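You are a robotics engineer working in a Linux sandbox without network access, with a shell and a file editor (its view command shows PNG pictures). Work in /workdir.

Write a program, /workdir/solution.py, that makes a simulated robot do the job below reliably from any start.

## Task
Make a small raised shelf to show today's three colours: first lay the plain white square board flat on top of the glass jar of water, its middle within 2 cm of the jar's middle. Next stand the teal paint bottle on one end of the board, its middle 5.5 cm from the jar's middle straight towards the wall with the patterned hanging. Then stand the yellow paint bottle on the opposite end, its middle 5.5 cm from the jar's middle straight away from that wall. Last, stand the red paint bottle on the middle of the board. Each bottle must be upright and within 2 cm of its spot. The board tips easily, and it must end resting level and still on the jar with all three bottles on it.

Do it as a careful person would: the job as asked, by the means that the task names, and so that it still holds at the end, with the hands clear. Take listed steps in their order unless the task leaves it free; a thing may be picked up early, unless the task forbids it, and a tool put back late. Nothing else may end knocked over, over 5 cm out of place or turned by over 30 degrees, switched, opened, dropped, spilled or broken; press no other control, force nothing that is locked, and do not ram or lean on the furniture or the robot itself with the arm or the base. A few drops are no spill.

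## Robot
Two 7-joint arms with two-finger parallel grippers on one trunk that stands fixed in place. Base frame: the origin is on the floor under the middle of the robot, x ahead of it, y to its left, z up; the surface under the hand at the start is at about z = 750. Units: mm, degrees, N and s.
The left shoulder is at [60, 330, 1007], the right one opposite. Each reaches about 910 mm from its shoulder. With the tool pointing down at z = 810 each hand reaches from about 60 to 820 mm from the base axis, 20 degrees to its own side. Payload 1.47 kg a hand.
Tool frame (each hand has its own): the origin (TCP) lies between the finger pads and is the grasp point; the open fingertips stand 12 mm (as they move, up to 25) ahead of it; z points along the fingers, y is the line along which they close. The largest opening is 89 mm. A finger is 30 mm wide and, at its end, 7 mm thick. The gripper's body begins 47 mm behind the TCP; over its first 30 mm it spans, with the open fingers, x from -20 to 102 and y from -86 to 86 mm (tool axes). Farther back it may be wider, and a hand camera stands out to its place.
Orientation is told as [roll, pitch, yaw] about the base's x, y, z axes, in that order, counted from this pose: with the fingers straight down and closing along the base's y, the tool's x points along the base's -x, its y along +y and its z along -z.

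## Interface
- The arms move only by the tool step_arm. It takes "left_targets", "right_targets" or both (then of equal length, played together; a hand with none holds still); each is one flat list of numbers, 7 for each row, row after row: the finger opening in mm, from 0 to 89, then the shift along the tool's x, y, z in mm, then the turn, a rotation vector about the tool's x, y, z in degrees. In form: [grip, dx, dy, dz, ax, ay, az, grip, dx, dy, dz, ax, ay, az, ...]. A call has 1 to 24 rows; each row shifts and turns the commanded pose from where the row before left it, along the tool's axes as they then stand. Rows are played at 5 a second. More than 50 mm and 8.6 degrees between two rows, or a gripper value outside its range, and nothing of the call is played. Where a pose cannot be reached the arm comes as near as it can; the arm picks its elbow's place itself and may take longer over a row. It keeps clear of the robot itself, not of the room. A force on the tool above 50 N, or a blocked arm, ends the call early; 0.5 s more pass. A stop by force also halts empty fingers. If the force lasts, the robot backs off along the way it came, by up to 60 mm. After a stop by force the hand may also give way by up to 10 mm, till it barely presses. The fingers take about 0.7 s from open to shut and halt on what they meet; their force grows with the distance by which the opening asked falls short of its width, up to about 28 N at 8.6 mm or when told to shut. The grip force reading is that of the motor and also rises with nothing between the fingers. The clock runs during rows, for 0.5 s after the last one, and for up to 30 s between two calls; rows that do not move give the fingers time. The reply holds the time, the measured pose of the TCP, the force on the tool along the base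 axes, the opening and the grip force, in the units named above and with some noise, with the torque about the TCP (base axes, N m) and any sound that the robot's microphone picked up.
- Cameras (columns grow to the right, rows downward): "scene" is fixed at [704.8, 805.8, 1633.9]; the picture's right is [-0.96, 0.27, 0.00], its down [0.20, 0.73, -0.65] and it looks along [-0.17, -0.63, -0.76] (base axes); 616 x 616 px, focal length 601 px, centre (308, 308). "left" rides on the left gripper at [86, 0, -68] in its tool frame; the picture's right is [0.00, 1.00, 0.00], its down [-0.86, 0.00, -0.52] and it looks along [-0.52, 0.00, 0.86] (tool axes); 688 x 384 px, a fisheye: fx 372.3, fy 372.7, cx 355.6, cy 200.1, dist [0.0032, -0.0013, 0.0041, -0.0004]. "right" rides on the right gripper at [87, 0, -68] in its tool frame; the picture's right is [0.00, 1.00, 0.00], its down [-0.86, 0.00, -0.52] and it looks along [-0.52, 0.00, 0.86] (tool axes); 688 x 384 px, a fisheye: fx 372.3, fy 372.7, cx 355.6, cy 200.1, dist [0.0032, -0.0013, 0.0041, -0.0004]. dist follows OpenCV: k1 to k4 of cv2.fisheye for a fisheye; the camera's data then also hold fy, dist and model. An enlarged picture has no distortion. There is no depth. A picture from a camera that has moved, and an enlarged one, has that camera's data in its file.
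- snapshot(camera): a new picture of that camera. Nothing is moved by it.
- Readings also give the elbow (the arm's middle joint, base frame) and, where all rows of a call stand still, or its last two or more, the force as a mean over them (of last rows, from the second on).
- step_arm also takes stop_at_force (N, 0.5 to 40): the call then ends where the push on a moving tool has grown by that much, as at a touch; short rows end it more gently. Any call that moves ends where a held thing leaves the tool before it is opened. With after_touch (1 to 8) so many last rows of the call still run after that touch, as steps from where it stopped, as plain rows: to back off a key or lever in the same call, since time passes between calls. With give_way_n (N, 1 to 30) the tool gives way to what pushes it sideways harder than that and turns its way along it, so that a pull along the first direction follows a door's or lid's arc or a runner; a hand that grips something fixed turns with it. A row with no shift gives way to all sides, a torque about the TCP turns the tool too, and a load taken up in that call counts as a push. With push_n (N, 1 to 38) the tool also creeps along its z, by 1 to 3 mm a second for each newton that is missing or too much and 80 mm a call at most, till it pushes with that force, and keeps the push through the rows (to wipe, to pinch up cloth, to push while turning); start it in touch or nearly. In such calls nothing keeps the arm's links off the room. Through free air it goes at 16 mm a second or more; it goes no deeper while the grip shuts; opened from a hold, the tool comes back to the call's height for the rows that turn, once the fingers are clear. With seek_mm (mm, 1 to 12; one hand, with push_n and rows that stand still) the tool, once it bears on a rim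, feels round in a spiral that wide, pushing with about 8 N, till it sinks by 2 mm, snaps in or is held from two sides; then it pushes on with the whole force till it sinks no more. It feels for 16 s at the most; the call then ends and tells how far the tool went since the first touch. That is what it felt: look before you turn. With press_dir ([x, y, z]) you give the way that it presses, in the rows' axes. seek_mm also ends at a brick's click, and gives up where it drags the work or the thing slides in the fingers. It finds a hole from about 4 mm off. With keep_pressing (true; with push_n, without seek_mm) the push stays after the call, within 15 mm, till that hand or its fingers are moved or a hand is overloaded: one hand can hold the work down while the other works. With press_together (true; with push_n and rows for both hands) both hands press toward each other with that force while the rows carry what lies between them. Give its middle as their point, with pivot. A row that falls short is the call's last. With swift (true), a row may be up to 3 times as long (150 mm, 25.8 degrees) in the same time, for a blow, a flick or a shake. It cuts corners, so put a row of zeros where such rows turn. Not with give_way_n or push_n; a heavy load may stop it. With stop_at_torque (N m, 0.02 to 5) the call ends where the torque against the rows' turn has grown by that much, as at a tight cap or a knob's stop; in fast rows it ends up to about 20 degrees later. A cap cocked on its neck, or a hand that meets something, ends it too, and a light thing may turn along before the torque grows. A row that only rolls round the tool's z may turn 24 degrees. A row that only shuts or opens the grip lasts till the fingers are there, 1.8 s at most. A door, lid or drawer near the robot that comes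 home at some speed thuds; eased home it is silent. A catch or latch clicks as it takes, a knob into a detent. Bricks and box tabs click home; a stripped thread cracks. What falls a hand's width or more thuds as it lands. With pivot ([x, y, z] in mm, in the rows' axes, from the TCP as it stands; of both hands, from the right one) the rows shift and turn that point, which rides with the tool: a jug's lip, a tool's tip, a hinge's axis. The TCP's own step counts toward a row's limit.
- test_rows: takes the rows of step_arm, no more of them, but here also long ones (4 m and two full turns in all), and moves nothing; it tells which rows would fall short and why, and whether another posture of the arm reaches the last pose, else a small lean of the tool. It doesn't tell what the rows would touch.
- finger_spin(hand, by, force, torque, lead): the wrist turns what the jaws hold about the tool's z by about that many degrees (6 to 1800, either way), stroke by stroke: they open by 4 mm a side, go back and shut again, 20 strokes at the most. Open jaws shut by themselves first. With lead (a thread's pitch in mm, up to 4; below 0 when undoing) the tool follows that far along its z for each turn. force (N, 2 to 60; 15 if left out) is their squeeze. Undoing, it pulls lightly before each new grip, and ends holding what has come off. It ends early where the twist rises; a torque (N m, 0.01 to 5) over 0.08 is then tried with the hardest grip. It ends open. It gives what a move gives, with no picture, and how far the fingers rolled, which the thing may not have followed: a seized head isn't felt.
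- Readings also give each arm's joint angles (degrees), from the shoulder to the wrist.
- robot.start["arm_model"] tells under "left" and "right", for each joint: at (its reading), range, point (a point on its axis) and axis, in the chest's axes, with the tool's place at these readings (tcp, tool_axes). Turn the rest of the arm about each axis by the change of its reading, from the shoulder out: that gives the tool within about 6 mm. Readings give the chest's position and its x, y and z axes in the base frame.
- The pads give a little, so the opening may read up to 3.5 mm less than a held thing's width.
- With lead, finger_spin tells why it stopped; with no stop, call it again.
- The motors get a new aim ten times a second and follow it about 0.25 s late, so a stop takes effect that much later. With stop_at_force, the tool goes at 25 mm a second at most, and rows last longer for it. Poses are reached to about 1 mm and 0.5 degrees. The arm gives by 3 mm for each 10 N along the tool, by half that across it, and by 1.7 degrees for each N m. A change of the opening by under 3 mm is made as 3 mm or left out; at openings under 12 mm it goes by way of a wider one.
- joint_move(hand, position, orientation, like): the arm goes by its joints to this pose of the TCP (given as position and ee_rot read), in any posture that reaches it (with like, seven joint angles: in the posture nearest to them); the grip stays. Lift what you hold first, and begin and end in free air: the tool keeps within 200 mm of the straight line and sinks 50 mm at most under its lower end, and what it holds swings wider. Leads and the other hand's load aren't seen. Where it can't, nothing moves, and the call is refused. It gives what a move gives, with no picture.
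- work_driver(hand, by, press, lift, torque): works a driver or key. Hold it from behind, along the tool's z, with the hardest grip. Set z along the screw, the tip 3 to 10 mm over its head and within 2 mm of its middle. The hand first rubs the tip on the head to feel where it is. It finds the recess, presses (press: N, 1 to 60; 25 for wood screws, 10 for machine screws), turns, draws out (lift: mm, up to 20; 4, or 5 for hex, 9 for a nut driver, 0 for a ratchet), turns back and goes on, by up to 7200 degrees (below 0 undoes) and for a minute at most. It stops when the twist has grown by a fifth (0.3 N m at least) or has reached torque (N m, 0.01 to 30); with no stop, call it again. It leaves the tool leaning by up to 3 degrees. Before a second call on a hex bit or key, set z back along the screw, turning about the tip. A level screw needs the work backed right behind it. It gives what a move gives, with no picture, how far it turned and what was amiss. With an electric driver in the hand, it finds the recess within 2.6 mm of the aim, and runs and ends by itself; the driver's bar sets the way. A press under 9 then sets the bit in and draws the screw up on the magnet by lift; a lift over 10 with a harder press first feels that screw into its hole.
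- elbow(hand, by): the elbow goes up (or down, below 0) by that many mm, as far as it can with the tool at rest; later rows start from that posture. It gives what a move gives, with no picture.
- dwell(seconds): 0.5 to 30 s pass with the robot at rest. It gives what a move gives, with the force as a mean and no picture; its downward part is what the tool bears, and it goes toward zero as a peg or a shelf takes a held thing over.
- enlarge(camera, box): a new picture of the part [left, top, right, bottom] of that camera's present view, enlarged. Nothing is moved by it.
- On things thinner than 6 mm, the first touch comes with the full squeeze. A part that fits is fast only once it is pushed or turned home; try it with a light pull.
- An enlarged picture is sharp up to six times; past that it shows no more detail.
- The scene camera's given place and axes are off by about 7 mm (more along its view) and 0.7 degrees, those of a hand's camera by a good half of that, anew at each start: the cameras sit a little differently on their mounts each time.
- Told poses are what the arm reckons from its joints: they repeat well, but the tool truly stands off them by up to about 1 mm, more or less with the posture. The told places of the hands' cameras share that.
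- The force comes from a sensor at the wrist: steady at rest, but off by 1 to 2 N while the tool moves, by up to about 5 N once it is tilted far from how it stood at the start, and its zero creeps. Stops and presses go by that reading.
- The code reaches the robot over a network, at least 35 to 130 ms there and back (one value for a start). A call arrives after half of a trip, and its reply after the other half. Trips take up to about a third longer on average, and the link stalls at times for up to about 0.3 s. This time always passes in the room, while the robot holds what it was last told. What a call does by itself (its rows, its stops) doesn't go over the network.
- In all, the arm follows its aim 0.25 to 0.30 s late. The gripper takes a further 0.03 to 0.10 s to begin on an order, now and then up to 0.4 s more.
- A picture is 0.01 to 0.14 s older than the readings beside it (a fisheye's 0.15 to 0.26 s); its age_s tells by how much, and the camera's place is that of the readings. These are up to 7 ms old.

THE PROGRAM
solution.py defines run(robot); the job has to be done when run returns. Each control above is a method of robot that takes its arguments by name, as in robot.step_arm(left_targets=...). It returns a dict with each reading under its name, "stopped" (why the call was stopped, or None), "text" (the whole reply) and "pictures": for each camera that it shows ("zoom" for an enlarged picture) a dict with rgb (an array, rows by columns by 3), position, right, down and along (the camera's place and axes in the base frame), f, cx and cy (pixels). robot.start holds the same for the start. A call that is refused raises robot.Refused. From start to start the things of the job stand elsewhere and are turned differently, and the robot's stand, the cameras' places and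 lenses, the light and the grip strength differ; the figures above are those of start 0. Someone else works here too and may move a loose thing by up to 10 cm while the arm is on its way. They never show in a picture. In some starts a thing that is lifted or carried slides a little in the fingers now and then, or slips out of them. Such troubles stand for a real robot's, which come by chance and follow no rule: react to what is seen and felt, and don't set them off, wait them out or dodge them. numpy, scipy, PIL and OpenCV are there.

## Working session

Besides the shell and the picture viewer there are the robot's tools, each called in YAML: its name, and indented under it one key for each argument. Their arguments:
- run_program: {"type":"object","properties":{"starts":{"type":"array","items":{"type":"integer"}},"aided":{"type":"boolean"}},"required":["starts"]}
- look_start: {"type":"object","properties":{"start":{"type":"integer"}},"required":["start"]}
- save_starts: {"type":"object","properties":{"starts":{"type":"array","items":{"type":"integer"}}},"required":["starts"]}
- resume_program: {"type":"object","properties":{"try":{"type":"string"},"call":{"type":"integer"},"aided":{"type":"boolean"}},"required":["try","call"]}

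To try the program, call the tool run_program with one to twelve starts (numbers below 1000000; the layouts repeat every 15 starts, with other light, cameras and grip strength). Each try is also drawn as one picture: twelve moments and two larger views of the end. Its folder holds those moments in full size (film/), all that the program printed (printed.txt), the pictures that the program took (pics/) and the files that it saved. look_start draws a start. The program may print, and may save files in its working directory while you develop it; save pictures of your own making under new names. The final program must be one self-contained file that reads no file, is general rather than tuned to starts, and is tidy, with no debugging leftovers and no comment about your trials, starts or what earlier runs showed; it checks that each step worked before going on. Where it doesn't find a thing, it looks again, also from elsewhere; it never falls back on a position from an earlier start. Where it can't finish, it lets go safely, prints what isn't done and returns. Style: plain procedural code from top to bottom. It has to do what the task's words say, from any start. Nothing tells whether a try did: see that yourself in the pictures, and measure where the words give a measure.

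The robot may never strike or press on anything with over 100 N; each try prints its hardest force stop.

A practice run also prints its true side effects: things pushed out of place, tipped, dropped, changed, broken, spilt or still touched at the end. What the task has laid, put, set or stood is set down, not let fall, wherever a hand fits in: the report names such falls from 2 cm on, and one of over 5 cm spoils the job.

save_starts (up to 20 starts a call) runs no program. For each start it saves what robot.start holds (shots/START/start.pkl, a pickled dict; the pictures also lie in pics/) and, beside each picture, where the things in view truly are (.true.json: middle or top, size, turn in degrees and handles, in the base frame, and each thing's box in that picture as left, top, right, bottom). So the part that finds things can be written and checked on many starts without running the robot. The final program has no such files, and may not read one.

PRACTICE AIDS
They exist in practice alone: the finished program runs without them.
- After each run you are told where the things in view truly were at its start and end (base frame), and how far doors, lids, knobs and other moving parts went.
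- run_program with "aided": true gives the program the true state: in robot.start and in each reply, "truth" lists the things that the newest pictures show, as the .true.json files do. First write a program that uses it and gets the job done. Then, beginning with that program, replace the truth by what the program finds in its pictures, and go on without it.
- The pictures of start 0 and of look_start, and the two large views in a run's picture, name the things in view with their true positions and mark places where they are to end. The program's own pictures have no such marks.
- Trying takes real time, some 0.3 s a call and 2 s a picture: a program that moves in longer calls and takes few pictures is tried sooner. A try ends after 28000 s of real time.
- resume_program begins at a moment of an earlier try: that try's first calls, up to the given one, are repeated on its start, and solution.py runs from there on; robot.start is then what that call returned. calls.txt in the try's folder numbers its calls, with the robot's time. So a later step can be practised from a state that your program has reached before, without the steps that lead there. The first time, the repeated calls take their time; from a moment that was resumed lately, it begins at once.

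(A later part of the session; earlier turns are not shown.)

```bash
cd /workdir && cat src/g_board.py src/i_run.py dev/dbg.py
```

```text
# ---------------------------------------------------------------- the board

BOARD_INSET = 35.0
SLIDE_OPENING, PINCH_OPENING = 46, 36
BOARD_CARRY_Z = SHELF_Z + 60


def spot_of(name):
    return at_height(world.jar + SPOTS[name] * world.wallward, SHELF_Z)


def aim_of(name):
    return spot_of(name) + LEEWAY[name] * world.wallward


def board_gap(places, yaw):
    """Least gap between the board, lying at these places, and the jar, the bottles and the clutter."""
    rim = np.array([BOARD_HALF * heading(yaw + side) + along * heading(yaw + side + 90)
                    for side in range(0, 360, 90) for along in np.linspace(-75, 60, 10)])
    points = at_height((0, 0), TABLE_Z) + places[..., None, :] * [1, 1, 0] + rim
    gap = cell_value(world.to_clutter, points)
    for post in standing_posts():
        gap = np.minimum(gap, post_gap(points, *post))
    return gap.min(-1)


def slide_paths():
    """Ways to slide the board to a free edge, as (cost, the board half way, the board at the edge)."""
    start = world.board
    goals = [(BOARD_INSET, width) for width in np.r_[45:700:55, table_axes(start[:3])[1]]]
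    goals += [(depth, BOARD_INSET) for depth in np.arange(45, world.bay_depth - 75, 25)]
    depths, widths = np.meshgrid(np.arange(BOARD_INSET, 450, 8), np.arange(BOARD_INSET, 800, 8), indexing="ij")
    vias = np.stack([depths[::3, ::4], widths[::3, ::4]], -1).reshape(-1, 2)
    vias = np.vstack([vias, table_axes(start[:3])])
    shares = np.linspace(0, 1, 25)[:, None, None]
    askew = (start[3] - bearing(world.wallward) + 45) % 90 - 45
    paths = []
    for twist in (0, -askew, np.copysign(30, askew) - askew):
        first = table_axes(start[:3]) + shares[::2] * (vias - table_axes(start[:3]))
        gaps = np.array([board_gap(table_point(*points.T), start[3] + twist * share)
                         for points, share in zip(first, shares[::2].ravel())])
        leeway = np.minimum(gaps[0] - 3, 12) * np.clip(1 - np.linalg.norm(first - first[0], axis=-1) / 60, 0, 1)
        first_gap = np.where(gaps > leeway, np.maximum(gaps, 12 * (leeway != 0)), 0).min(0)
        field = board_gap(table_point(depths, widths), start[3] + twist)
        for goal in goals:
            second = np.moveaxis(vias + shares * (goal - vias) - BOARD_INSET, -1, 0) / 8
            gap = np.minimum(first_gap, ndimage.map_coordinates(field, second, order=1, mode="nearest").min(0))
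            length = np.linalg.norm(vias - first[0], axis=1) + np.linalg.norm(vias - goal, axis=1)
            cost = length / 300 + 40 / np.clip(gap, 0.1, 50) + abs(twist) / 60
            best = cost.argmin()
            if gap[best] > 5:
                paths.append((cost[best], *(np.r_[table_point(*point)[:2], BOARD_Z, start[3] + twist]
                                            for point in (vias[best], goal))))
    return paths


def pinch_routes(board):
    """Ways to pinch the board where it juts over an edge, as (cost, route)."""
    choices = []
    edges = (bearing(world.wallward), bearing(world.leftward))
    for inward, inset in zip(edges, table_axes(board[:3])):
        for slant, roll in product((0, -15, 15, -30, 30), (90, 270)):
            along = heading(inward + slant)
            tips = max((inset + 11 + 15 * abs(np.sin(np.radians(slant)))) / np.cos(np.radians(slant)), 50)
            overlap = BOARD_HALF / np.abs(along @ turn("z", board[3])).max() - tips
            if overlap > 19:
                grip = board[:3] - (tips + tip_length(0)) * along, aim(inward + slant, 90, roll)
                before = moved(grip, -(overlap + 35) * along)
                choices.append((max(36 - overlap, 0) / 15, [
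                    moved(before, 130 * UP), before, grip, moved(grip, (BOARD_CARRY_Z - BOARD_Z) * UP)]))
    return choices


def lay_routes(pose, board):
    """Ways to carry the board, held in this pose, over the jar, to lay it there and to draw back."""
    routes = []
    for twist in range(-120, 121, 20):
        swing = turn("z", twist)
        above = at_height(aim_of("board") + swing @ (pose[0] - board[:3]), BOARD_CARRY_Z), swing @ pose[1]
        laid = moved(above, (SHELF_Z - BOARD_THICK / 2 - BOARD_CARRY_Z) * UP)
        back = moved(laid, -85 * laid[1][:, 2])
        routes.append([pose, above, laid, back, moved(back, 110 * UP)])
    return routes


def rank_pinches(boards, costs):
    """The best pinches that lead on to the jar, as (cost, board number, hand, route, first joints)."""
    choices = [(costs[n] + cost, n, route) for n, board in enumerate(boards) for cost, route in pinch_routes(board)]
    found = []
    for hand in HANDS:
        ranking = rank_routes(hand, [choice[2] for choice in choices], PINCH_OPENING, standing_posts())
        tried = []
        for cost, number, first, last in sorted(ranking, key=lambda r: r[0] + choices[r[1]][0]):
            if len(tried) < 12 and not any(number == n and np.abs(first - q).max() < 40 for n, q in tried):
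                tried.append((number, first))
                extra, n, route = choices[number]
                lays = rank_routes(hand, lay_routes(route[-1], boards[n]), 12, standing_posts(), last)
                if lays:
                    found.append((cost + extra + lays[0][0], n, hand, route, first))
    return sorted(found, key=lambda choice: choice[0])


def slide_routes(hand, via, goal):
    """Ways to press the fingertips on the board and to draw it along."""
    start, routes = world.board, []
    outward = bearing((start[:3] + goal[:3]) / 2 - shoulder(hand))
    for yaw, tilt, aside in product(outward + np.arange(-90, 91, 22.5), (12, 28, 44), (0, 38)):
        rot = aim(yaw, tilt, 180)
        offset = BOARD_THICK / 2 * UP - aside * heading(yaw) - rot @ [-15, 0, tip_length(SLIDE_OPENING)]
        poses = [(board[:3] + turn("z", board[3] - start[3]) @ offset, turn("z", board[3] - start[3]) @ rot)
                 for board in (start, via, goal)]
        routes.append([moved(poses[0], 130 * UP), *poses, moved(poses[-1], 130 * UP)])
    return routes


def plan_slide():
    """The hand, its routes and their ranking for a slide that ends where the board can be pinched."""
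    paths = slide_paths()
    pinches = rank_pinches([path[2] for path in paths], [path[0] for path in paths])
    print('slide paths', len(paths), 'pinches', [(round(p[0], 1), p[2], table_axes(paths[p[1]][2][:3]).round()) for p in pinches[:3]])  # DBG
    for number in list(dict.fromkeys(pinch[1] for pinch in pinches))[:5]:
        _, via, goal = paths[number]
        for end in (goal, via):
            plans = []
            for hand in HANDS:
                routes = slide_routes(hand, via, end)
                ranking = rank_routes(hand, routes, SLIDE_OPENING, standing_posts(), touching=True)
                if ranking and apart(end, world.board) > 3:
                    plans.append((hand, routes, sorted(ranking, key=lambda r: r[0] + 0.7 * (r[1] % 2))))
            if plans:
                print('slide', table_axes(world.board[:3]).round(), table_axes(via[:3]).round(), table_axes(end[:3]).round(), round(end[3] - world.board[3]), paths[number][0])  # DBG
                return min(plans, key=lambda plan: plan[2][0][0])
    raise Trouble("there is no clear way to slide the board to an edge")


def look_at_board(hand):
    """Find the board on the table and the jar anew, if need be with the other hand; returns how far either moved."""
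    board, jar = world.board, world.jar
    views = glance(board[:3], 260)
    found = find_board(views, [BOARD_Z], board)
    if found is None:
        watch(other_hand(hand), board[:3], 50)
        views = glance(board[:3], 260)
        found = find_board([view for view in views if view.camera != hand], [BOARD_Z], board)
        park(other_hand(hand))
    world.board = need(found, "board")
    if sum(shows(view, level_grid(jar, 40, 40, TABLE_Z + 50)).mean() for view in views) > 0.8:
        seen = find_jar(views, jar)
        world.jar = jar if seen is None else seen
    dbg_state()  # DBG
    return max(apart(board, world.board), apart(jar, world.jar), abs((board[3] - world.board[3] + 45) % 90 - 45))


def slide_board():
    """Draw the board with the fingertips till it juts over a free edge of the table."""
    hand, routes, ranking = plan_slide()
    set_fingers(hand, SLIDE_OPENING)
    _, touch, via, goal, above = routes[need(enter_route(hand, routes, ranking), "way to the board")]
    if look_at_board(hand) > 9:
        return park(hand)
    if not approach(hand, [moved(touch, 14 * UP)], 6) or not feel_down(hand, touch[0][2], 3):
        raise Trouble("the fingers did not come down on the board")
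    press = (pose_of(hand)[0][2] - 2 - touch[0][2]) * UP
    stopped = glide(hand, [moved(pose, press) for pose in (touch, via, goal)], 12)
    print('slid', stopped, world.reading[hand + "_wrist_force"])  # DBG
    shift(hand, 8 * UP, 4)
    glide(hand, [above])
    world.board = np.r_[goal[0] + goal[1] @ touch[1].T @ (world.board[:3] - touch[0]),
                        world.board[3] + bearing((goal[1] @ touch[1].T)[:, 0])]
    park(hand)
    watch(hand, world.board[:3], 65)
    look_at_board(hand)
    park(hand)


def pinch_board(hand, route, joints):
    """Pinch the jutting board by its faces and lift it; tells whether the hand holds it."""
    set_fingers(hand, PINCH_OPENING)
    need(enter_route(hand, [route], [(0, 0, joints, None)]), "way to the board's edge")
    if look_at_board(hand) > 7:
        return False
    if not approach(hand, route[1:3], 5):
        glide(hand, route[1::-1], 15)
        raise Trouble("the hand met something on its way to the board's edge")
    if not 1.5 < set_fingers(hand, 16, 0, 0, 0) < 7:
        set_fingers(hand, PINCH_OPENING)
        glide(hand, route[1::-1], 15)
        raise Trouble("the fingers did not close on the board")
    take_hold(hand, "board", world.board[:3], heading(world.board[3]))
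    world.taken_from = route
    carry(hand, route[3:], 15)
    return True


def held_board(hand):
    middle, side = held_thing(hand)
    return np.r_[middle, bearing(side)]


def measure_held_board(hand):
    """See how the board sits in the fingers; returns the level way from its middle to its spot over the jar."""
    views = glance(at_height(world.jar, SHELF_Z - 20), 220)
    check_hold(hand)
    expected = held_board(hand)
    score, board = fit_board(views, expected, (6, 6, 0, 5))
    print('held board', round(score, 2), (board - expected).round(1))  # DBG
    if score < 0.7:
        board = need(find_board(views, [expected[2]], expected), "board in the hand")
    take_hold(hand, "board", board[:3], heading(board[3]))
    world.board = board
    world.jar = need(find_jar([behind_board(view, board) for view in views], world.jar), "jar")
    dbg_state()  # DBG
    return (aim_of("board") - board[:3]) * [1, 1, 0]


def lay_board(hand):
    """Carry the held board over the jar, centre it by sight and lower it till the jar bears it."""
    helper = other_hand(hand)
    for _ in range(5):
        routes = lay_routes(pose_of(hand), held_board(hand))
        ranking = rank_routes(hand, routes, 12, standing_posts(), joints_of(hand))
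        usable = (routes[r[1]] for r in ranking[:6] if can_glide(hand, routes[r[1]][1:]))
        _, above, laid, back, away = need(next(usable, None), "way to the jar")
        carry(hand, [above], 25)
        watch(helper, at_height(world.jar, SHELF_Z), 45)
        error = measure_held_board(hand)
        if np.linalg.norm(error) < 25:
            carry(hand, [moved(laid, error + 12 * UP)], 10, stop_at_force=5)
            landed = feel_down(hand, laid[0][2], 1)
            if np.linalg.norm(measure_held_board(hand)) < 7 and landed:
                break
            carry(hand, [moved(above, error)], 10)
        park(helper)
    else:
        raise Trouble("the board could not be brought to rest on the middle of the jar")
    let_go(hand, 14, 24)
    glide(hand, [moved(back, error)], 12)
    world.shelf = world.board
    glide(hand, [moved(away, error)])
    measure_shelf(glance(at_height(world.jar, SHELF_Z), 200))
    for name in HANDS:
        park(name)


def measure_shelf(views):
    """Check that the board lies level on the jar, and note where."""
    world.board = world.shelf = need(fit_shelf(views), "level board on the jar")


def place_board():
    """One step towards having the board on the jar: a slide to the edge, or the pinch and the lay."""
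    pinches = rank_pinches([world.board], [0])
    print('pinches', [(round(p[0], 1), p[2]) for p in pinches[:4]])  # DBG
    if not pinches:
        return slide_board()
    _, _, hand, route, joints = pinches[0]
    if pinch_board(hand, route, joints):
        lay_board(hand)
    else:
        park(hand)


# ---------------------------------------------------------------- the job

def wake(robot):
    vars(world).clear()
    vars(world).update(
        robot=robot, reading=dict(robot.start), arm_model=robot.start["arm_model"], mount={},
        opening={hand: 89 for hand in HANDS}, mount_error={name: np.zeros(6) for name in (*HANDS, "scene")},
        jar=None, board=None, shelf=None, bottles={}, misses=[], held=None, corner=None, to_table=None,
        variety=0, dice=np.random.default_rng(0))
    for hand in HANDS:
        (place, rot), picture = pose_of(hand), robot.start["pictures"][hand]
        axes = np.column_stack([picture[key] for key in ("right", "down", "along")])
        world.mount[hand] = (picture["position"] - place) @ rot, rot.T @ Rotation.from_matrix(axes).as_matrix()


def steps_left():
    """The things that are not yet in their places, in the order of the task."""
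    if world.shelf is None:
        return list(SPOTS)
    steps = ["board"] if apart(world.shelf, world.jar) > 20 else []
    for paint in PAINTS:
        foot, axis = world.bottles.get(paint, (world.jar, UP))
        if abs(foot[2] - SHELF_Z) > 10 or lean_of(axis) > 8 or apart(foot, spot_of(paint)) > 17:
            steps.append(paint)
    return steps


def put_back(hand):
    """Lower what the hand holds where it was taken from, or else right here, and let go once it is borne."""
    if world.taken_from:
        _, _, grip, lifted = world.taken_from
        high = [(at_height(place, SHELF_Z + BOTTLE_HEIGHT + LONGEST_HANG), rot) for place, rot in (pose_of(hand), lifted)]
        if can_glide(hand, [*high, grip]):
            carry(hand, [*high, moved(grip, 40 * UP)], 20)
    if approach(hand, [(at_height(pose_of(hand)[0], TABLE_Z - 10), pose_of(hand)[1])], 2):
        raise Trouble(f"there is nothing to put the {world.held.name} on")
    let_go(hand, *world.reading[hand + "_width"] + np.array([6, 14]))


def recover():
    """Empty the hands, draw them back and look at everything anew."""
    try:
        if world.held:
            hand, name = world.held.hand, world.held.name.split()[0]
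            park(other_hand(hand))
            if name in PAINTS:
                world.bottles.pop(name, None)
                carry(hand, [moved(pose_of(hand), 60 * UP)], 15)
                deliver_bottle(name, goals_for(name, pose_of(hand)[0], False))
    except Trouble as trouble:
        print(f"While putting down: {trouble}.")
    if world.held:
        put_back(world.held.hand)
    for hand in HANDS:
        place, rot = pose_of(hand)
        if place[2] < SHELF_Z + 130:
            glide(hand, [(place - 60 * rot[:, 2], rot), (at_height(place - 60 * rot[:, 2], SHELF_Z + 180), rot)], 20)
    study_room()


def run(robot):
    wake(robot)
    dbg_wake()  # DBG
    troubles = []
    try:
        study_room()
        for _ in range(24):
            if not steps_left() or len(troubles) == 8:
                break
            step = steps_left()[0]
            print('==', step, world.reading["clock"])  # DBG
            if step == "board" and world.shelf is not None:
                raise Trouble("the board lies off the middle of the jar")
            try:
                place_board() if step == "board" else place_bottle(step)
            except Trouble as trouble:
                print(f"Trying again: {trouble}.")
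                world.variety = min(troubles.count(str(trouble)), 2)
                troubles.append(str(trouble))
                recover()
    except Trouble as trouble:
        print(f"Giving up: {trouble}.")
    print("Not done: " + ", ".join(steps_left()) + "." if steps_left() else "The shelf stands.")


import pickle,time,builtins
np.set_printoptions(precision=1,suppress=True,linewidth=200)
LOG=open("log.txt","w");T0=time.time()
def print(*a):
    s=" ".join(map(str,a)).replace('np.float64','').replace('np.float32','').replace('array','')
    LOG.write(s+"\n");LOG.flush()
    if s[:1].isupper(): builtins.print(s)
TRUTH={};NV=[0]
NAMES={'practice canvas board':'board','rinse jar':'jar','teal paint bottle':'teal','yellow paint bottle':'yellow','red paint bottle':'red',
 'teal paint bottle cap':'tealcap','yellow paint bottle cap':'yellowcap','red paint bottle cap':'redcap'}
class Spy:
    def __init__(s,r): s._r=r;s.n=0
    def __getattr__(s,k):
        f=getattr(s._r,k)
        if k in('start','Refused'): return f
        def g(**kw):
            r=f(**kw);s.n+=1
            if r.get('pictures') and r.get('truth'):
                for t in r['truth']:
                    if t['name'] in NAMES:
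                        n=NAMES[t['name']];o=TRUTH.get(n)
                        if o and n in('board','jar','teal','yellow','red') and np.linalg.norm(np.subtract(o['centre'],t['centre']))>3: print('   truth',n,o['centre'],'->',t['centre'],'tilt',t['tilt'],'call',s.n)
                        TRUTH[n]=t
            if k in('step_arm','joint_move') and r.get('stopped') and 'as much as was asked' not in r['stopped']: print('   STOP',s.n,r['stopped'])
            if r.get('sound') or r.get('sounds'): print('   SOUND',s.n,r.get('sound') or r.get('sounds'))
            return r
        return g
def dbg_wake(): world.robot=Spy(world.robot)
def dbg_views(views):
    NV[0]+=1
    st={k:v for k,v in vars(world).items() if k not in('robot','scene','reading','to_table','to_clutter')}
    st['reading']={k:v for k,v in world.reading.items() if k not in('pictures','text')}
    import zlib
    vs=[{**vars(v),'shares':{},'whiteness':None,'rgb':v.rgb.astype(np.uint8),'sight':v.sight.astype(np.uint16)} for v in views]
    if st.get('held'): st['held']=vars(st['held'])
    open(f'v{NV[0]:02d}.pkz','wb').write(zlib.compress(pickle.dumps((vs,st,dict(TRUTH))),1))
    print(f'  views {NV[0]} call {world.robot.n} t {world.reading["clock"]} real {time.time()-T0:.0f}',[v.camera for v in views])
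def dbg_bottle(p,foot,axis):
    if p in TRUTH: print('   err',p,foot+43*axis-TRUTH[p]['centre'],'lean',round(lean_of(axis),1),'true',TRUTH[p]['tilt'])
def dbg_state():
    if not TRUTH: return
    s='   err'
    if 'board' in TRUTH: s+=f" board {world.board[:3]-TRUTH['board']['centre']} {(world.board[3]-TRUTH['board']['yaw']+45)%90-45:.0f} t{TRUTH['board']['tilt']}"
    if 'jar' in TRUTH: s+=f" jar {world.jar[:2]-TRUTH['jar']['centre'][:2]}"
    for p,(f,a) in world.bottles.items():
        if p in TRUTH: s+=f" {p[0]} {f+43*a-TRUTH[p]['centre']}"
    print(s)
```

```bash
cd /workdir && cat src/h_bottle.py
```

```text
# ---------------------------------------------------------------- the bottles

BOTTLE_OPENING, RELEASE_OPENING = 62, 42
# Grips on a standing bottle: the height on it, how far ahead of the TCP the pads take it, and a cost.
GRIPS = [(54, 5, 0.0), (62, 14, 0.6), (94, 6, 2.5)]
# Grips on a lying bottle: the height on it, whether the fingers point to the cap or to the foot, and a cost.
LYING_GRIPS = [(50, -1, 0.0), (30, -1, 1.5), (35, 1, 0.0), (20, 1, 1.0)]
# A bottle that has slid to the very fingertips hangs this far below the TCP.
LONGEST_HANG = 125.0
# The height of a bottle's foot while it passes from hand to hand.
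OFFER_Z = SHELF_Z + 80


def standing_grips(hand, foot, axis):
    """Grips on a bottle that stands or is held out, as (kind, tilt, cost, opening, tool pose)."""
    grips = []
    for (height, ahead, cost), tilt, side in product(GRIPS, range(25, 116 if world.held else 71, 15), range(-75, 76, 15)):
        rot = righting(axis).T @ aim(bearing(foot - shoulder(hand)) + side, tilt, 180)
        grips.append((height, tilt, cost, BOTTLE_OPENING, (foot + height * axis - ahead * rot[:, 2], rot)))
    return grips


def lying_grips(foot, axis, crowded):
    """Grips across a lying bottle, tilted along it.

    To gain reach they may be rolled round it or, with no other bottle beside it, askew so that it turns.
    """
    kinds = [(0, 0), (-22, 0), (22, 0)] + [(0, skew) for skew in (-45, -25, 25, 45) if not crowded]
    grips = []
    for (roll, skew), (height, way, cost), tilt, camera in product(kinds, LYING_GRIPS, (10, 25, 40, 55), (0, 180)):
        rolling, along = Rotation.from_rotvec(roll * axis, degrees=True).as_matrix(), turn("z", skew) @ axis
        rot, down = rolling @ aim(bearing(way * along), tilt, camera), rolling @ -UP
        corner = 15 * rot[:, 0] * np.sign(rot[:, 0] @ down)
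        tips = (foot + height * axis - (corner @ along) * min(tilt / 40, 1) * along
                + (9 - abs(roll) / 4 - corner @ down) * down)
        grips.append(((roll, skew), (tilt, height), cost + abs(roll) / 3 + abs(skew) / 2.5, 46 + 0.8 * abs(skew),
                      (tips - tip_length(33) * rot[:, 2], rot)))
    return grips


def neighbours(paint):
    """The other bottles that stand or lie beside this one, the nearest first."""
    middles = {name: foot + BOTTLE_HEIGHT / 2 * axis for name, (foot, axis) in world.bottles.items()}
    near = [name for name, middle in middles.items() if middle[2] < SHELF_Z and apart(middle, middles[paint]) < 170]
    return sorted(set(near) - {paint}, key=lambda name: apart(middles[name], middles[paint]))


def as_gripped(pose, foot, axis):
    """The foot and the axis of a bottle once the pads have closed on it and turned it square to them."""
    across, height = pose[1][:, 1], (pose[0] + 15 * pose[1][:, 2] - foot) @ axis
    square = unit(axis - (axis @ across) * across)
    foot = foot + height * (axis - square)
    return foot + ((pose[0] - foot) @ across) * across, square


def pick_route(hand, paint, grip):
    """The poses over the bottle, before it, at it, and with it lifted clear of what stands near."""
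    foot, axis = world.bottles[paint]
    near = [top for place, radius, top in standing_posts(paint) if apart(place, foot) < radius + 150]
    clear = max(near + [CLUTTER_Z]) + (LONGEST_HANG if axis[2] > 0.7 else 80)
    before = moved(grip, -55 * grip[1][:, 2])
    hover = at_height(before[0] - 25 * grip[1][:, 2], foot[2] + 80 + 90 * axis[2])
    lifted = at_height(grip[0] + 15 * unit(shoulder(hand) - foot), max(clear, grip[0][2] + 40))
    return [(hover, grip[1]), before, grip, (lifted, grip[1])]


def resting_pose(pose, foot, axis, spot, twist=0.0):
    """The tool pose that stands a bottle, held like this, on the spot and turned by twist.

    Held out at OFFER_Z, the bottle leans as far as it takes to keep the fingers from pointing up.
    """
    if spot[2] == OFFER_Z:
        axis = unit(axis - max(axis @ pose[1][:, 2], 0) * pose[1][:, 2])
    swing = turn("z", twist) @ righting(axis)
    return spot + swing @ (pose[0] - foot), swing @ pose[1]


def rank_sets(hand, pose, foot, axis, spot, paint, joints):
    """Ways to carry the bottle from this pose to the spot, to set it down and to draw back, the best first.

    They are told as (cost, route). The way over the table top is preferred to one across the open bay.
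    """
    if spot[2] != OFFER_Z and axis @ pose[1][:, 2] > 0:
        return []
    depth, width = table_axes(spot)
    vias = [(foot + spot) / 2]
    if table_axes(foot)[1] < 0 and depth < world.bay_depth + 60:
        vias = np.linspace(table_point(world.bay_depth + 60, max(width, 90)), vias[0], 3)
    for number, via in enumerate(vias):
        line = np.vstack([np.linspace(foot, via, 20), np.linspace(via, spot, 20)])
        tops = [top for place, radius, top in standing_posts(paint)
                if np.linalg.norm((line - place)[:, :2], axis=1).min() < radius + 45]
        height = max(tops + [CLUTTER_Z + 20, spot[2] - 70]) + LONGEST_HANG + 5
        routes = []
        for twist in range(-165, 166, 15):
            passing = resting_pose(pose, foot, axis, at_height(via, spot[2]), twist / 2)
            rested = resting_pose(pose, foot, axis, spot, twist)
            back = moved(rested, -55 * rested[1][:, 2])
            routes.append([pose, *((at_height(place, height), rot) for place, rot in (passing, rested)),
                           rested, back, moved(back, 70 * UP)])
        ranking = rank_routes(hand, routes, RELEASE_OPENING, standing_posts(paint), joints, touching=True)
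        if ranking:
            return [(cost + number, routes[k]) for cost, k, _, _ in ranking]
    return []


def rank_picks(paint, hands):
    """Ways to pick the bottle up, the best first; grips of a kind that has missed it cost more."""
    foot, axis = world.bottles[paint]
    stands, picks = lean_of(axis) < 65, []
    for hand in hands:
        grips = standing_grips(hand, foot, axis) if stands else lying_grips(foot, axis, neighbours(paint))
        routes, taken = [pick_route(hand, paint, grip[-1]) for grip in grips], []
        for cost, number, first, last in rank_routes(hand, routes, BOTTLE_OPENING, standing_posts(paint), touching=True,
                                                     clutter_z=CLUTTER_Z if stands else CANVAS_Z + 5):
            kind, tilt, extra, opening, _ = grips[number]
            alike = [joints for other, joints in taken if other == (kind, tilt)]
            if len(alike) < 3 and all(np.abs(first - joints).max() > 40 for joints in alike):
                taken.append(((kind, tilt), first))
                picks.append(SimpleNamespace(
                    cost=cost + extra + 4 * world.misses.count((paint, kind)), hand=hand, kind=kind,
                    opening=opening, route=routes[number], first=first, last=last))
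    return sorted(picks, key=lambda pick: pick.cost)


def goals_for(paint, start, its_turn):
    """Where a bottle may be taken, as (cost, spot): the shelf in its turn, the free table, or the other hand."""
    places = table_point(*np.mgrid[80:450:20, 80:600:20].reshape(2, -1))
    free = (cell_value(world.to_clutter, places) > 55) & (np.linalg.norm((places - start)[:, :2], axis=1) > 60)
    for place, radius, _ in standing_posts(paint):
        free &= post_gap(places, place, radius, 2000) > 65
    spots = []
    for place in sorted(places[free], key=lambda place: max(apart(place, shoulder(hand)) for hand in HANDS)):
        if len(spots) < 4 and all(apart(place, spot) > 100 for spot in spots):
            spots.append(place)
    return [(0, aim_of(paint))] * its_turn + [(10, at_height(spot, z)) for z in (TABLE_Z, OFFER_Z) for spot in spots]


def best_pick(paint, goals):
    """The pick that leads on best to one of the goals; or None."""
    picks, least, best = rank_picks(paint, HANDS)[:60], np.inf, None
    for (extra, spot), pick in product(goals, picks):
        if extra + pick.cost + 2 < least:
            grip, lifted = pick.route[2:]
            foot, axis = as_gripped(grip, *world.bottles[paint])
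            ways = rank_sets(pick.hand, lifted, foot + lifted[0] - grip[0], axis, spot, paint, pick.last)
            if ways and extra + pick.cost + ways[0][0] < least:
                least, best = extra + pick.cost + ways[0][0], pick
                best.spot = spot  # DBG
    if best: print('plan', paint, best.hand, best.kind, round(lean_of(-best.route[2][1][:, 2])), round(least, 1), best.spot)  # DBG
    return best


def seek_bottle(hand, paint):
    """Look aslant at where the bottle was, and find it near there."""
    place = world.bottles[paint][0] + 40 * UP
    watch(hand, place, 45, paint=paint)
    world.bottles[paint] = need(find_bottle(glance(place, 220), paint, place), paint + " bottle")
    dbg_state()  # DBG


def reach_bottle(paint, pick):
    """Follow the route to the bottle, correcting it by sight, and grip; tells whether the fingers hold it."""
    hand, (foot, axis) = pick.hand, world.bottles[paint]
    for pose in pick.route[1:3]:
        rest()
        error = np.zeros(3) if world.held else confirm_bottle([snap(hand)], paint, foot, axis)
        if error is None:
            return False
        world.bottles[paint] = foot + error, axis
        dbg_state()  # DBG
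        if not approach(hand, [moved(pose, error)], 4):
            if np.linalg.norm(pose_of(hand)[0] - pick.route[2][0] - error) > 5:
                return False
            shift(hand, 1.5 * UP)
    return 22 < set_fingers(hand, pick.opening - 12, 0, 0, 0) < 35


def pick_bottle(paint, pick):
    """Grip the bottle where it rests or in the other hand, and lift it; tells whether the hand holds it."""
    hand, (hover, before, grip, lifted) = pick.hand, pick.route
    set_fingers(hand, pick.opening)
    need(enter_route(hand, [pick.route], [(0, 0, pick.first, None)]), f"way to the {paint} bottle")
    if not reach_bottle(paint, pick):
        print('miss', world.reading[hand + "_width"])  # DBG
        set_fingers(hand, 45, pick.opening)
        if np.linalg.norm(pose_of(hand)[0] - grip[0]) < 45:
            world.misses.append((paint, pick.kind))
            shift(hand, before[0] - grip[0], 15)
        glide(hand, [moved(hover, 40 * UP)], 15)
        return False
    print('grip', world.reading[hand + "_width"], world.reading["clock"])  # DBG
    if world.held:
        giver = world.held.hand
        let_go(giver, 42, 55)
        shift(giver, -75 * pose_of(giver)[1][:, 2], 15)
        park(giver)
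    world.taken_from = pick.route if grip[0][2] < OFFER_Z else None
    take_hold(hand, paint + " bottle", *as_gripped(pose_of(hand), *world.bottles.pop(paint)))
    carry(hand, [moved(pose_of(hand), lifted[0] - grip[0])], 25)
    return True


def carry_bottle(hand, paint, goals):
    """Carry the held bottle over the best of the goals, have the other hand watch, and return that spot."""
    ways = [(extra + cost, route, spot) for extra, spot in goals
            for cost, route in rank_sets(hand, pose_of(hand), *held_thing(hand), spot, paint, joints_of(hand))[:6]]
    for _, route, spot in sorted(ways, key=lambda way: way[0]):
        if can_glide(hand, route[1:]):
            print('carry', round(_, 1), spot)  # DBG
            carry(hand, route[1:4 if spot[2] == OFFER_Z else 3], 35)
            watch(other_hand(hand), spot + 65 * UP, 22, pose_of(hand)[1][:, 1])
            return spot
    raise Trouble(f"there is no way on with the {paint} bottle")


def measure_held_bottle(hand, paint):
    """See how the bottle sits in the fingers, if need be from other sides; returns the views."""
    for slope in (None, 35, 10):
        foot, axis = held_thing(hand)
        middle = foot + BOTTLE_HEIGHT / 2 * axis
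        if slope:
            watch(other_hand(hand), middle, slope)
        views = glance(middle, 220)
        check_hold(hand)
        bottle = fit_held_bottle(views, paint, pose_of(hand), foot, axis)
        if bottle is not None:
            dbg_bottle(paint, *bottle)  # DBG
            take_hold(hand, paint + " bottle", *bottle)
            return views
    raise Trouble(f"the {paint} bottle can't be seen in the hand")


def hand_over(giver, paint):
    """Have the other hand try to take the bottle that this one holds out."""
    measure_held_bottle(giver, paint)
    world.bottles[paint] = held_thing(giver)
    picks = rank_picks(paint, [other_hand(giver)])
    print('takes', [(p.kind, round(p.cost, 1)) for p in picks[:5]])  # DBG
    if not picks or not pick_bottle(paint, picks[0]):
        park(other_hand(giver))
        del world.bottles[paint]


def stand_bottle(hand, paint, spot):
    """Straighten the held bottle by sight, lower it till the spot bears it, let go and draw back.

    Tells whether it did; there may be no room for the hand, as the bottle turns out to be held.
    """
    for _ in range(6):
        views = measure_held_bottle(hand, paint)
        if spot[2] == SHELF_Z:
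            measure_shelf(views)
        now = pose_of(hand)
        rested = resting_pose(now, *held_thing(hand), spot)
        level = at_height(rested[0], max(now[0][2], rested[0][2] + 10)), rested[1]
        back = moved(rested, -55 * rested[1][:, 2])
        route = [now, level, rested, back, moved(back, 70 * UP)]
        if not rank_routes(hand, [route], RELEASE_OPENING - 4, standing_posts(), joints_of(hand), touching=True):
            print('no room')  # DBG
            carry(hand, [(at_height(now[0], max(now[0][2], rested[0][2] + 60)), now[1])], 15)
            return False
        glide(hand, [level, moved(rested, 10 * UP)], 10, stop_at_force=2.5)
        check_hold(hand)
        swing = np.degrees(Rotation.from_matrix(now[1].T @ rested[1]).magnitude())
        settled = now[0][2] < rested[0][2] + 20 and apart(now[0], rested[0]) < 9 and swing < 6
        if settled and feel_down(hand, rested[0][2], 1):
            check_hold(hand)
            world.bottles[paint] = held_thing(hand)
            let_go(hand, *world.reading[hand + "_width"] + np.array([5, 9, 13]))
            glide(hand, route[3:], 15)
            return True
    raise Trouble(f"the {paint} bottle did not come to rest")


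def inspect_shelf(hand):
    """Look across the row, and note where the board and the bottles on it are."""
    middle = at_height(world.jar, SHELF_Z + 30)
    watch(hand, middle, 25, world.leftward)
    views = glance(middle, 220)
    measure_shelf(views)
    for paint, (foot, _) in world.bottles.items():
        if foot[2] > CLUTTER_Z:
            world.bottles[paint] = need(find_bottle(views, paint, foot), paint + " bottle")
    dbg_state()  # DBG


def deliver_bottle(paint, goals):
    """Stand the held bottle on one of the goals, if need be by way of the other hand, and see how it stands."""
    for _ in range(6):
        hand, helper = world.held.hand, other_hand(world.held.hand)
        spot = carry_bottle(hand, paint, goals)
        if spot[2] == OFFER_Z:
            hand_over(hand, paint)
        elif stand_bottle(hand, paint, spot):
            park(hand)
            if spot[2] == SHELF_Z:
                inspect_shelf(helper)
            else:
                seek_bottle(helper, paint)
            return park(helper)
        else:
            park(helper)
        goals = [(cost + 6 * (place is spot), place) for cost, place in goals]
    raise Trouble(f"the {paint} bottle could not be set down")


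def place_bottle(paint):
    """One step towards having the bottle on the shelf; if it can't be picked, a bottle beside it is moved away."""
    for name in [paint] + neighbours(paint):
        goals = goals_for(name, world.bottles[paint][0], name == paint)
        pick = best_pick(name, goals)
        if pick:
            return deliver_bottle(name, goals) if pick_bottle(name, pick) else seek_bottle(pick.hand, name)
    raise Trouble(f"no hand can move the {paint} bottle")
```

run_program:
  starts: [113,110,105,106]

```text
start 113: the program ran to its end; ended at 371 s after 196 calls; force stops 0; side effects: none; picture: runs/014_start113/film.png
truly, at the start (base frame, mm): practice canvas board middle [323.0, 304.0, 752.0], turned 5.0 degrees; rinse jar middle [521.0, -10.0, 796.0], turned -90.0 degrees; teal paint bottle middle [837.0, -329.0, 793.0], turned -172.0 degrees; yellow paint bottle middle [869.0, -392.0, 793.0], turned -133.0 degrees; red paint bottle middle [765.0, -393.0, 793.0], turned 156.0 degrees; butterfly painting middle [687.0, -253.0, 758.0], turned -90.0 degrees; wheel head middle [635.0, 320.0, 789.0], turned to -0.0 degrees (shut 0.0, open 360.0)
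truly, at the end (base frame, mm): practice canvas board middle [517.0, -9.0, 844.0], turned -7.0 degrees; rinse jar middle [521.0, -10.0, 796.0], turned -90.0 degrees; teal paint bottle middle [569.0, -7.0, 889.0], turned 128.0 degrees; yellow paint bottle middle [467.0, -5.0, 889.0], turned -149.0 degrees; red paint bottle middle [518.0, -7.0, 889.0], turned -175.0 degrees; half-done ring painting middle [430.0, 510.0, 752.0], turned -90.0 degrees; wheel head middle [635.0, 320.0, 789.0], turned to -0.0 degrees (shut 0.0, open 360.0); banding wheel middle [635.0, 320.0, 765.0], turned -90.0 degrees
truly, parts that move: wheel head turns from 0 (shut) to 360 (open) degrees: -0 at the start, -0 to -0 on the way, -0 at the end; gesso pump slides from 0 (shut) to 13 (open) mm: -0 at the start, -0 to -0 on the way, -0 at the end; red paint flip lid turns from 0 (shut) to 150 (open) degrees: -0 at the start, -0 to -0 on the way, -0 at the end; teal paint flip lid turns from 0 (shut) to 150 (open) degrees: -0 at the start, -0 to -0 on the way, -0 at the end; yellow paint flip lid turns from 0 (shut) to 150 (open) degrees: -0 at the start, -0 to -0 on the way, -0 at the end
The shelf stands.

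start 110: the program ran to its end; ended at 407 s after 194 calls; force stops 0; side effects: none; picture: runs/014_start110/film.png
truly, at the start (base frame, mm): practice canvas board middle [428.0, 342.0, 752.0], turned 38.0 degrees; rinse jar middle [600.0, 83.0, 796.0], turned -90.0 degrees; teal paint bottle middle [837.0, -329.0, 793.0], turned -172.0 degrees; yellow paint bottle middle [869.0, -392.0, 793.0], turned -133.0 degrees; red paint bottle middle [765.0, -393.0, 793.0], turned 156.0 degrees; butterfly painting middle [687.0, -253.0, 758.0], turned -90.0 degrees; long dotting tool middle [739.0, -111.0, 764.0], turned -83.0 degrees; wheel head middle [635.0, 320.0, 789.0], turned to -0.0 degrees (shut 0.0, open 360.0); red paint flip lid middle [765.0, -392.0, 845.0], turned to -0.0 degrees (shut 0.0, open 150.0); red paint bottle cap middle [765.0, -393.0, 832.0], turned 156.0 degrees
truly, at the end (base frame, mm): practice canvas board middle [598.0, 81.0, 844.0], turned 26.0 degrees; rinse jar middle [600.0, 83.0, 796.0], turned -90.0 degrees; teal paint bottle middle [658.0, 88.0, 889.0], turned -159.0 degrees; yellow paint bottle middle [548.0, 86.0, 889.0], turned -92.0 degrees; red paint bottle middle [597.0, 85.0, 889.0], turned -147.0 degrees; half-done ring painting middle [430.0, 510.0, 752.0], turned -90.0 degrees; yellow paint flip lid middle [547.0, 86.0, 942.0], turned to -0.0 degrees (shut 0.0, open 150.0); yellow paint bottle cap middle [548.0, 86.0, 929.0], turned -92.0 degrees; wheel head middle [635.0, 320.0, 789.0], turned to -0.0 degrees (shut 0.0, open 360.0); red paint flip lid middle [596.0, 85.0, 942.0], turned to -0.0 degrees (shut 0.0, open 150.0); red paint bottle cap middle [597.0, 85.0, 929.0], turned -147.0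 degrees
truly, parts that move: wheel head turns from 0 (shut) to 360 (open) degrees: -0 at the start, -0 to -0 on the way, -0 at the end; red paint flip lid turns from 0 (shut) to 150 (open) degrees: -0 at the start, -0 to -0 on the way, -0 at the end; gesso pump slides from 0 (shut) to 13 (open) mm: -0 at the start, -0 to -0 on the way, -0 at the end; teal paint flip lid turns from 0 (shut) to 150 (open) degrees: -0 at the start, -0 to -0 on the way, -0 at the end; yellow paint flip lid turns from 0 (shut) to 150 (open) degrees: -0 at the start, -0 to -0 on the way, -0 at the end
The shelf stands.

start 105: the program ran to its end; ended at 465 s after 226 calls; force stops 0; side effects: none; picture: runs/014_start105/film.png
truly, at the start (base frame, mm): practice canvas board middle [873.0, 203.0, 752.0], turned -141.0 degrees; rinse jar middle [802.0, 31.0, 796.0], turned -135.0 degrees; teal paint bottle middle [784.0, -330.0, 793.0], turned 143.0 degrees; yellow paint bottle middle [762.0, -397.0, 793.0], turned -178.0 degrees; red paint bottle middle [688.0, -324.0, 793.0], turned 111.0 degrees; red paint flip lid middle [688.0, -323.0, 845.0], turned to -0.0 degrees (shut 0.0, open 150.0); red paint bottle cap middle [688.0, -324.0, 832.0], turned 111.0 degrees; orange-tipped pen middle [655.0, -314.0, 755.0], turned 119.0 degrees; rose window painting middle [591.0, -424.0, 758.0], turned -138.0 degrees; orange-tipped pen cap middle [683.0, -361.0, 755.0], turned 119.0 degrees; butterfly painting middle [732.0, -170.0, 758.0], turned -135.0 degrees; teal paint flip lid middle [784.0, -329.0, 845.0], turned to -0.0 degrees (shut 0.0, open 150.0)
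truly, at the end (base frame, mm): practice canvas board middle [795.0, 31.0, 844.0], turned -174.0 degrees; rinse jar middle [802.0, 31.0, 796.0], turned -135.0 degrees; teal paint bottle middle [836.0, -5.0, 889.0], turned -150.0 degrees; yellow paint bottle middle [763.0, 68.0, 889.0], turned 137.0 degrees; red paint bottle middle [800.0, 34.0, 889.0], turned 130.0 degrees; rubber stamp middle [439.0, -693.0, 913.0], turned -125.0 degrees; mount-board title card middle [336.0, -760.0, 881.0], turned -139.0 degrees; rose window painting middle [591.0, -424.0, 758.0], turned -138.0 degrees
truly, parts that move: red paint flip lid turns from 0 (shut) to 150 (open) degrees: -0 at the start, -0 to -0 on the way, -0 at the end; teal paint flip lid turns from 0 (shut) to 150 (open) degrees: -0 at the start, -0 to -0 on the way, -0 at the end; yellow paint flip lid turns from 0 (shut) to 150 (open) degrees: -0 at the start, -0 to -0 on the way, -0 at the end; tool drawer slides from 0 (shut) to 300 (open) mm: 0 at the start, 0 to 0 on the way, 0 at the end; wheel head turns from 0 (shut) to 360 (open) degrees: -0 at the start, -0 to -0 on the way, -0 at the end
The shelf stands.

start 106: the program ran to its end; ended at 358 s after 192 calls; force stops 0; side effects: none; picture: runs/014_start106/film.png
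truly, at the start (base frame, mm): practice canvas board middle [798.0, 200.0, 752.0], turned -167.0 degrees; rinse jar middle [638.0, 103.0, 796.0], turned -135.0 degrees; teal paint bottle middle [819.0, -294.0, 793.0], turned 143.0 degrees; yellow paint bottle middle [798.0, -361.0, 793.0], turned -178.0 degrees; red paint bottle middle [723.0, -288.0, 793.0], turned 111.0 degrees; red paint flip lid middle [724.0, -288.0, 845.0], turned to -0.0 degrees (shut 0.0, open 150.0); red paint bottle cap middle [723.0, -288.0, 832.0], turned 111.0 degrees; orange-tipped pen middle [690.0, -278.0, 755.0], turned 119.0 degrees; rose window painting middle [627.0, -388.0, 758.0], turned -138.0 degrees; orange-tipped pen cap middle [719.0, -326.0, 755.0], turned 119.0 degrees
truly, at the end (base frame, mm): practice canvas board middle [637.0, 105.0, 844.0], turned -168.0 degrees; rinse jar middle [638.0, 103.0, 796.0], turned -135.0 degrees; teal paint bottle middle [672.0, 68.0, 889.0], turned -112.0 degrees; yellow paint bottle middle [600.0, 139.0, 889.0], turned 137.0 degrees; red paint bottle middle [638.0, 105.0, 889.0], turned 125.0 degrees; rubber stamp middle [474.0, -658.0, 913.0], turned -125.0 degrees; mount-board title card middle [371.0, -725.0, 881.0], turned -139.0 degrees; yellow paint flip lid middle [600.0, 140.0, 942.0], turned to -0.0 degrees (shut 0.0, open 150.0); yellow paint bottle cap middle [600.0, 139.0, 929.0], turned 137.0 degrees; ink pad lid middle [463.0, -788.0, 894.0], turned to -0.0 degrees (shut 0.0, open 175.0); rose window painting middle [627.0, -388.0, 758.0], turned -138.0 degrees; ink pad middle [463.0, -788.0, 886.0], turned -135.0 degrees
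truly, parts that move: red paint flip lid turns from 0 (shut) to 150 (open) degrees: -0 at the start, -0 to -0 on the way, -0 at the end; ink pad lid turns from 0 (shut) to 175 (open) degrees: -0 at the start, -0 to -0 on the way, -0 at the end; teal paint flip lid turns from 0 (shut) to 150 (open) degrees: -0 at the start, -0 to -0 on the way, -0 at the end; yellow paint flip lid turns from 0 (shut) to 150 (open) degrees: -0 at the start, -0 to -0 on the way, -0 at the end; tool drawer slides from 0 (shut) to 300 (open) mm: 0 at the start, 0 to 0 on the way, 0 at the end; wheel head turns from 0 (shut) to 360 (open) degrees: -0 at the start, -0 to -0 on the way, -0 at the end
The shelf stands.
```

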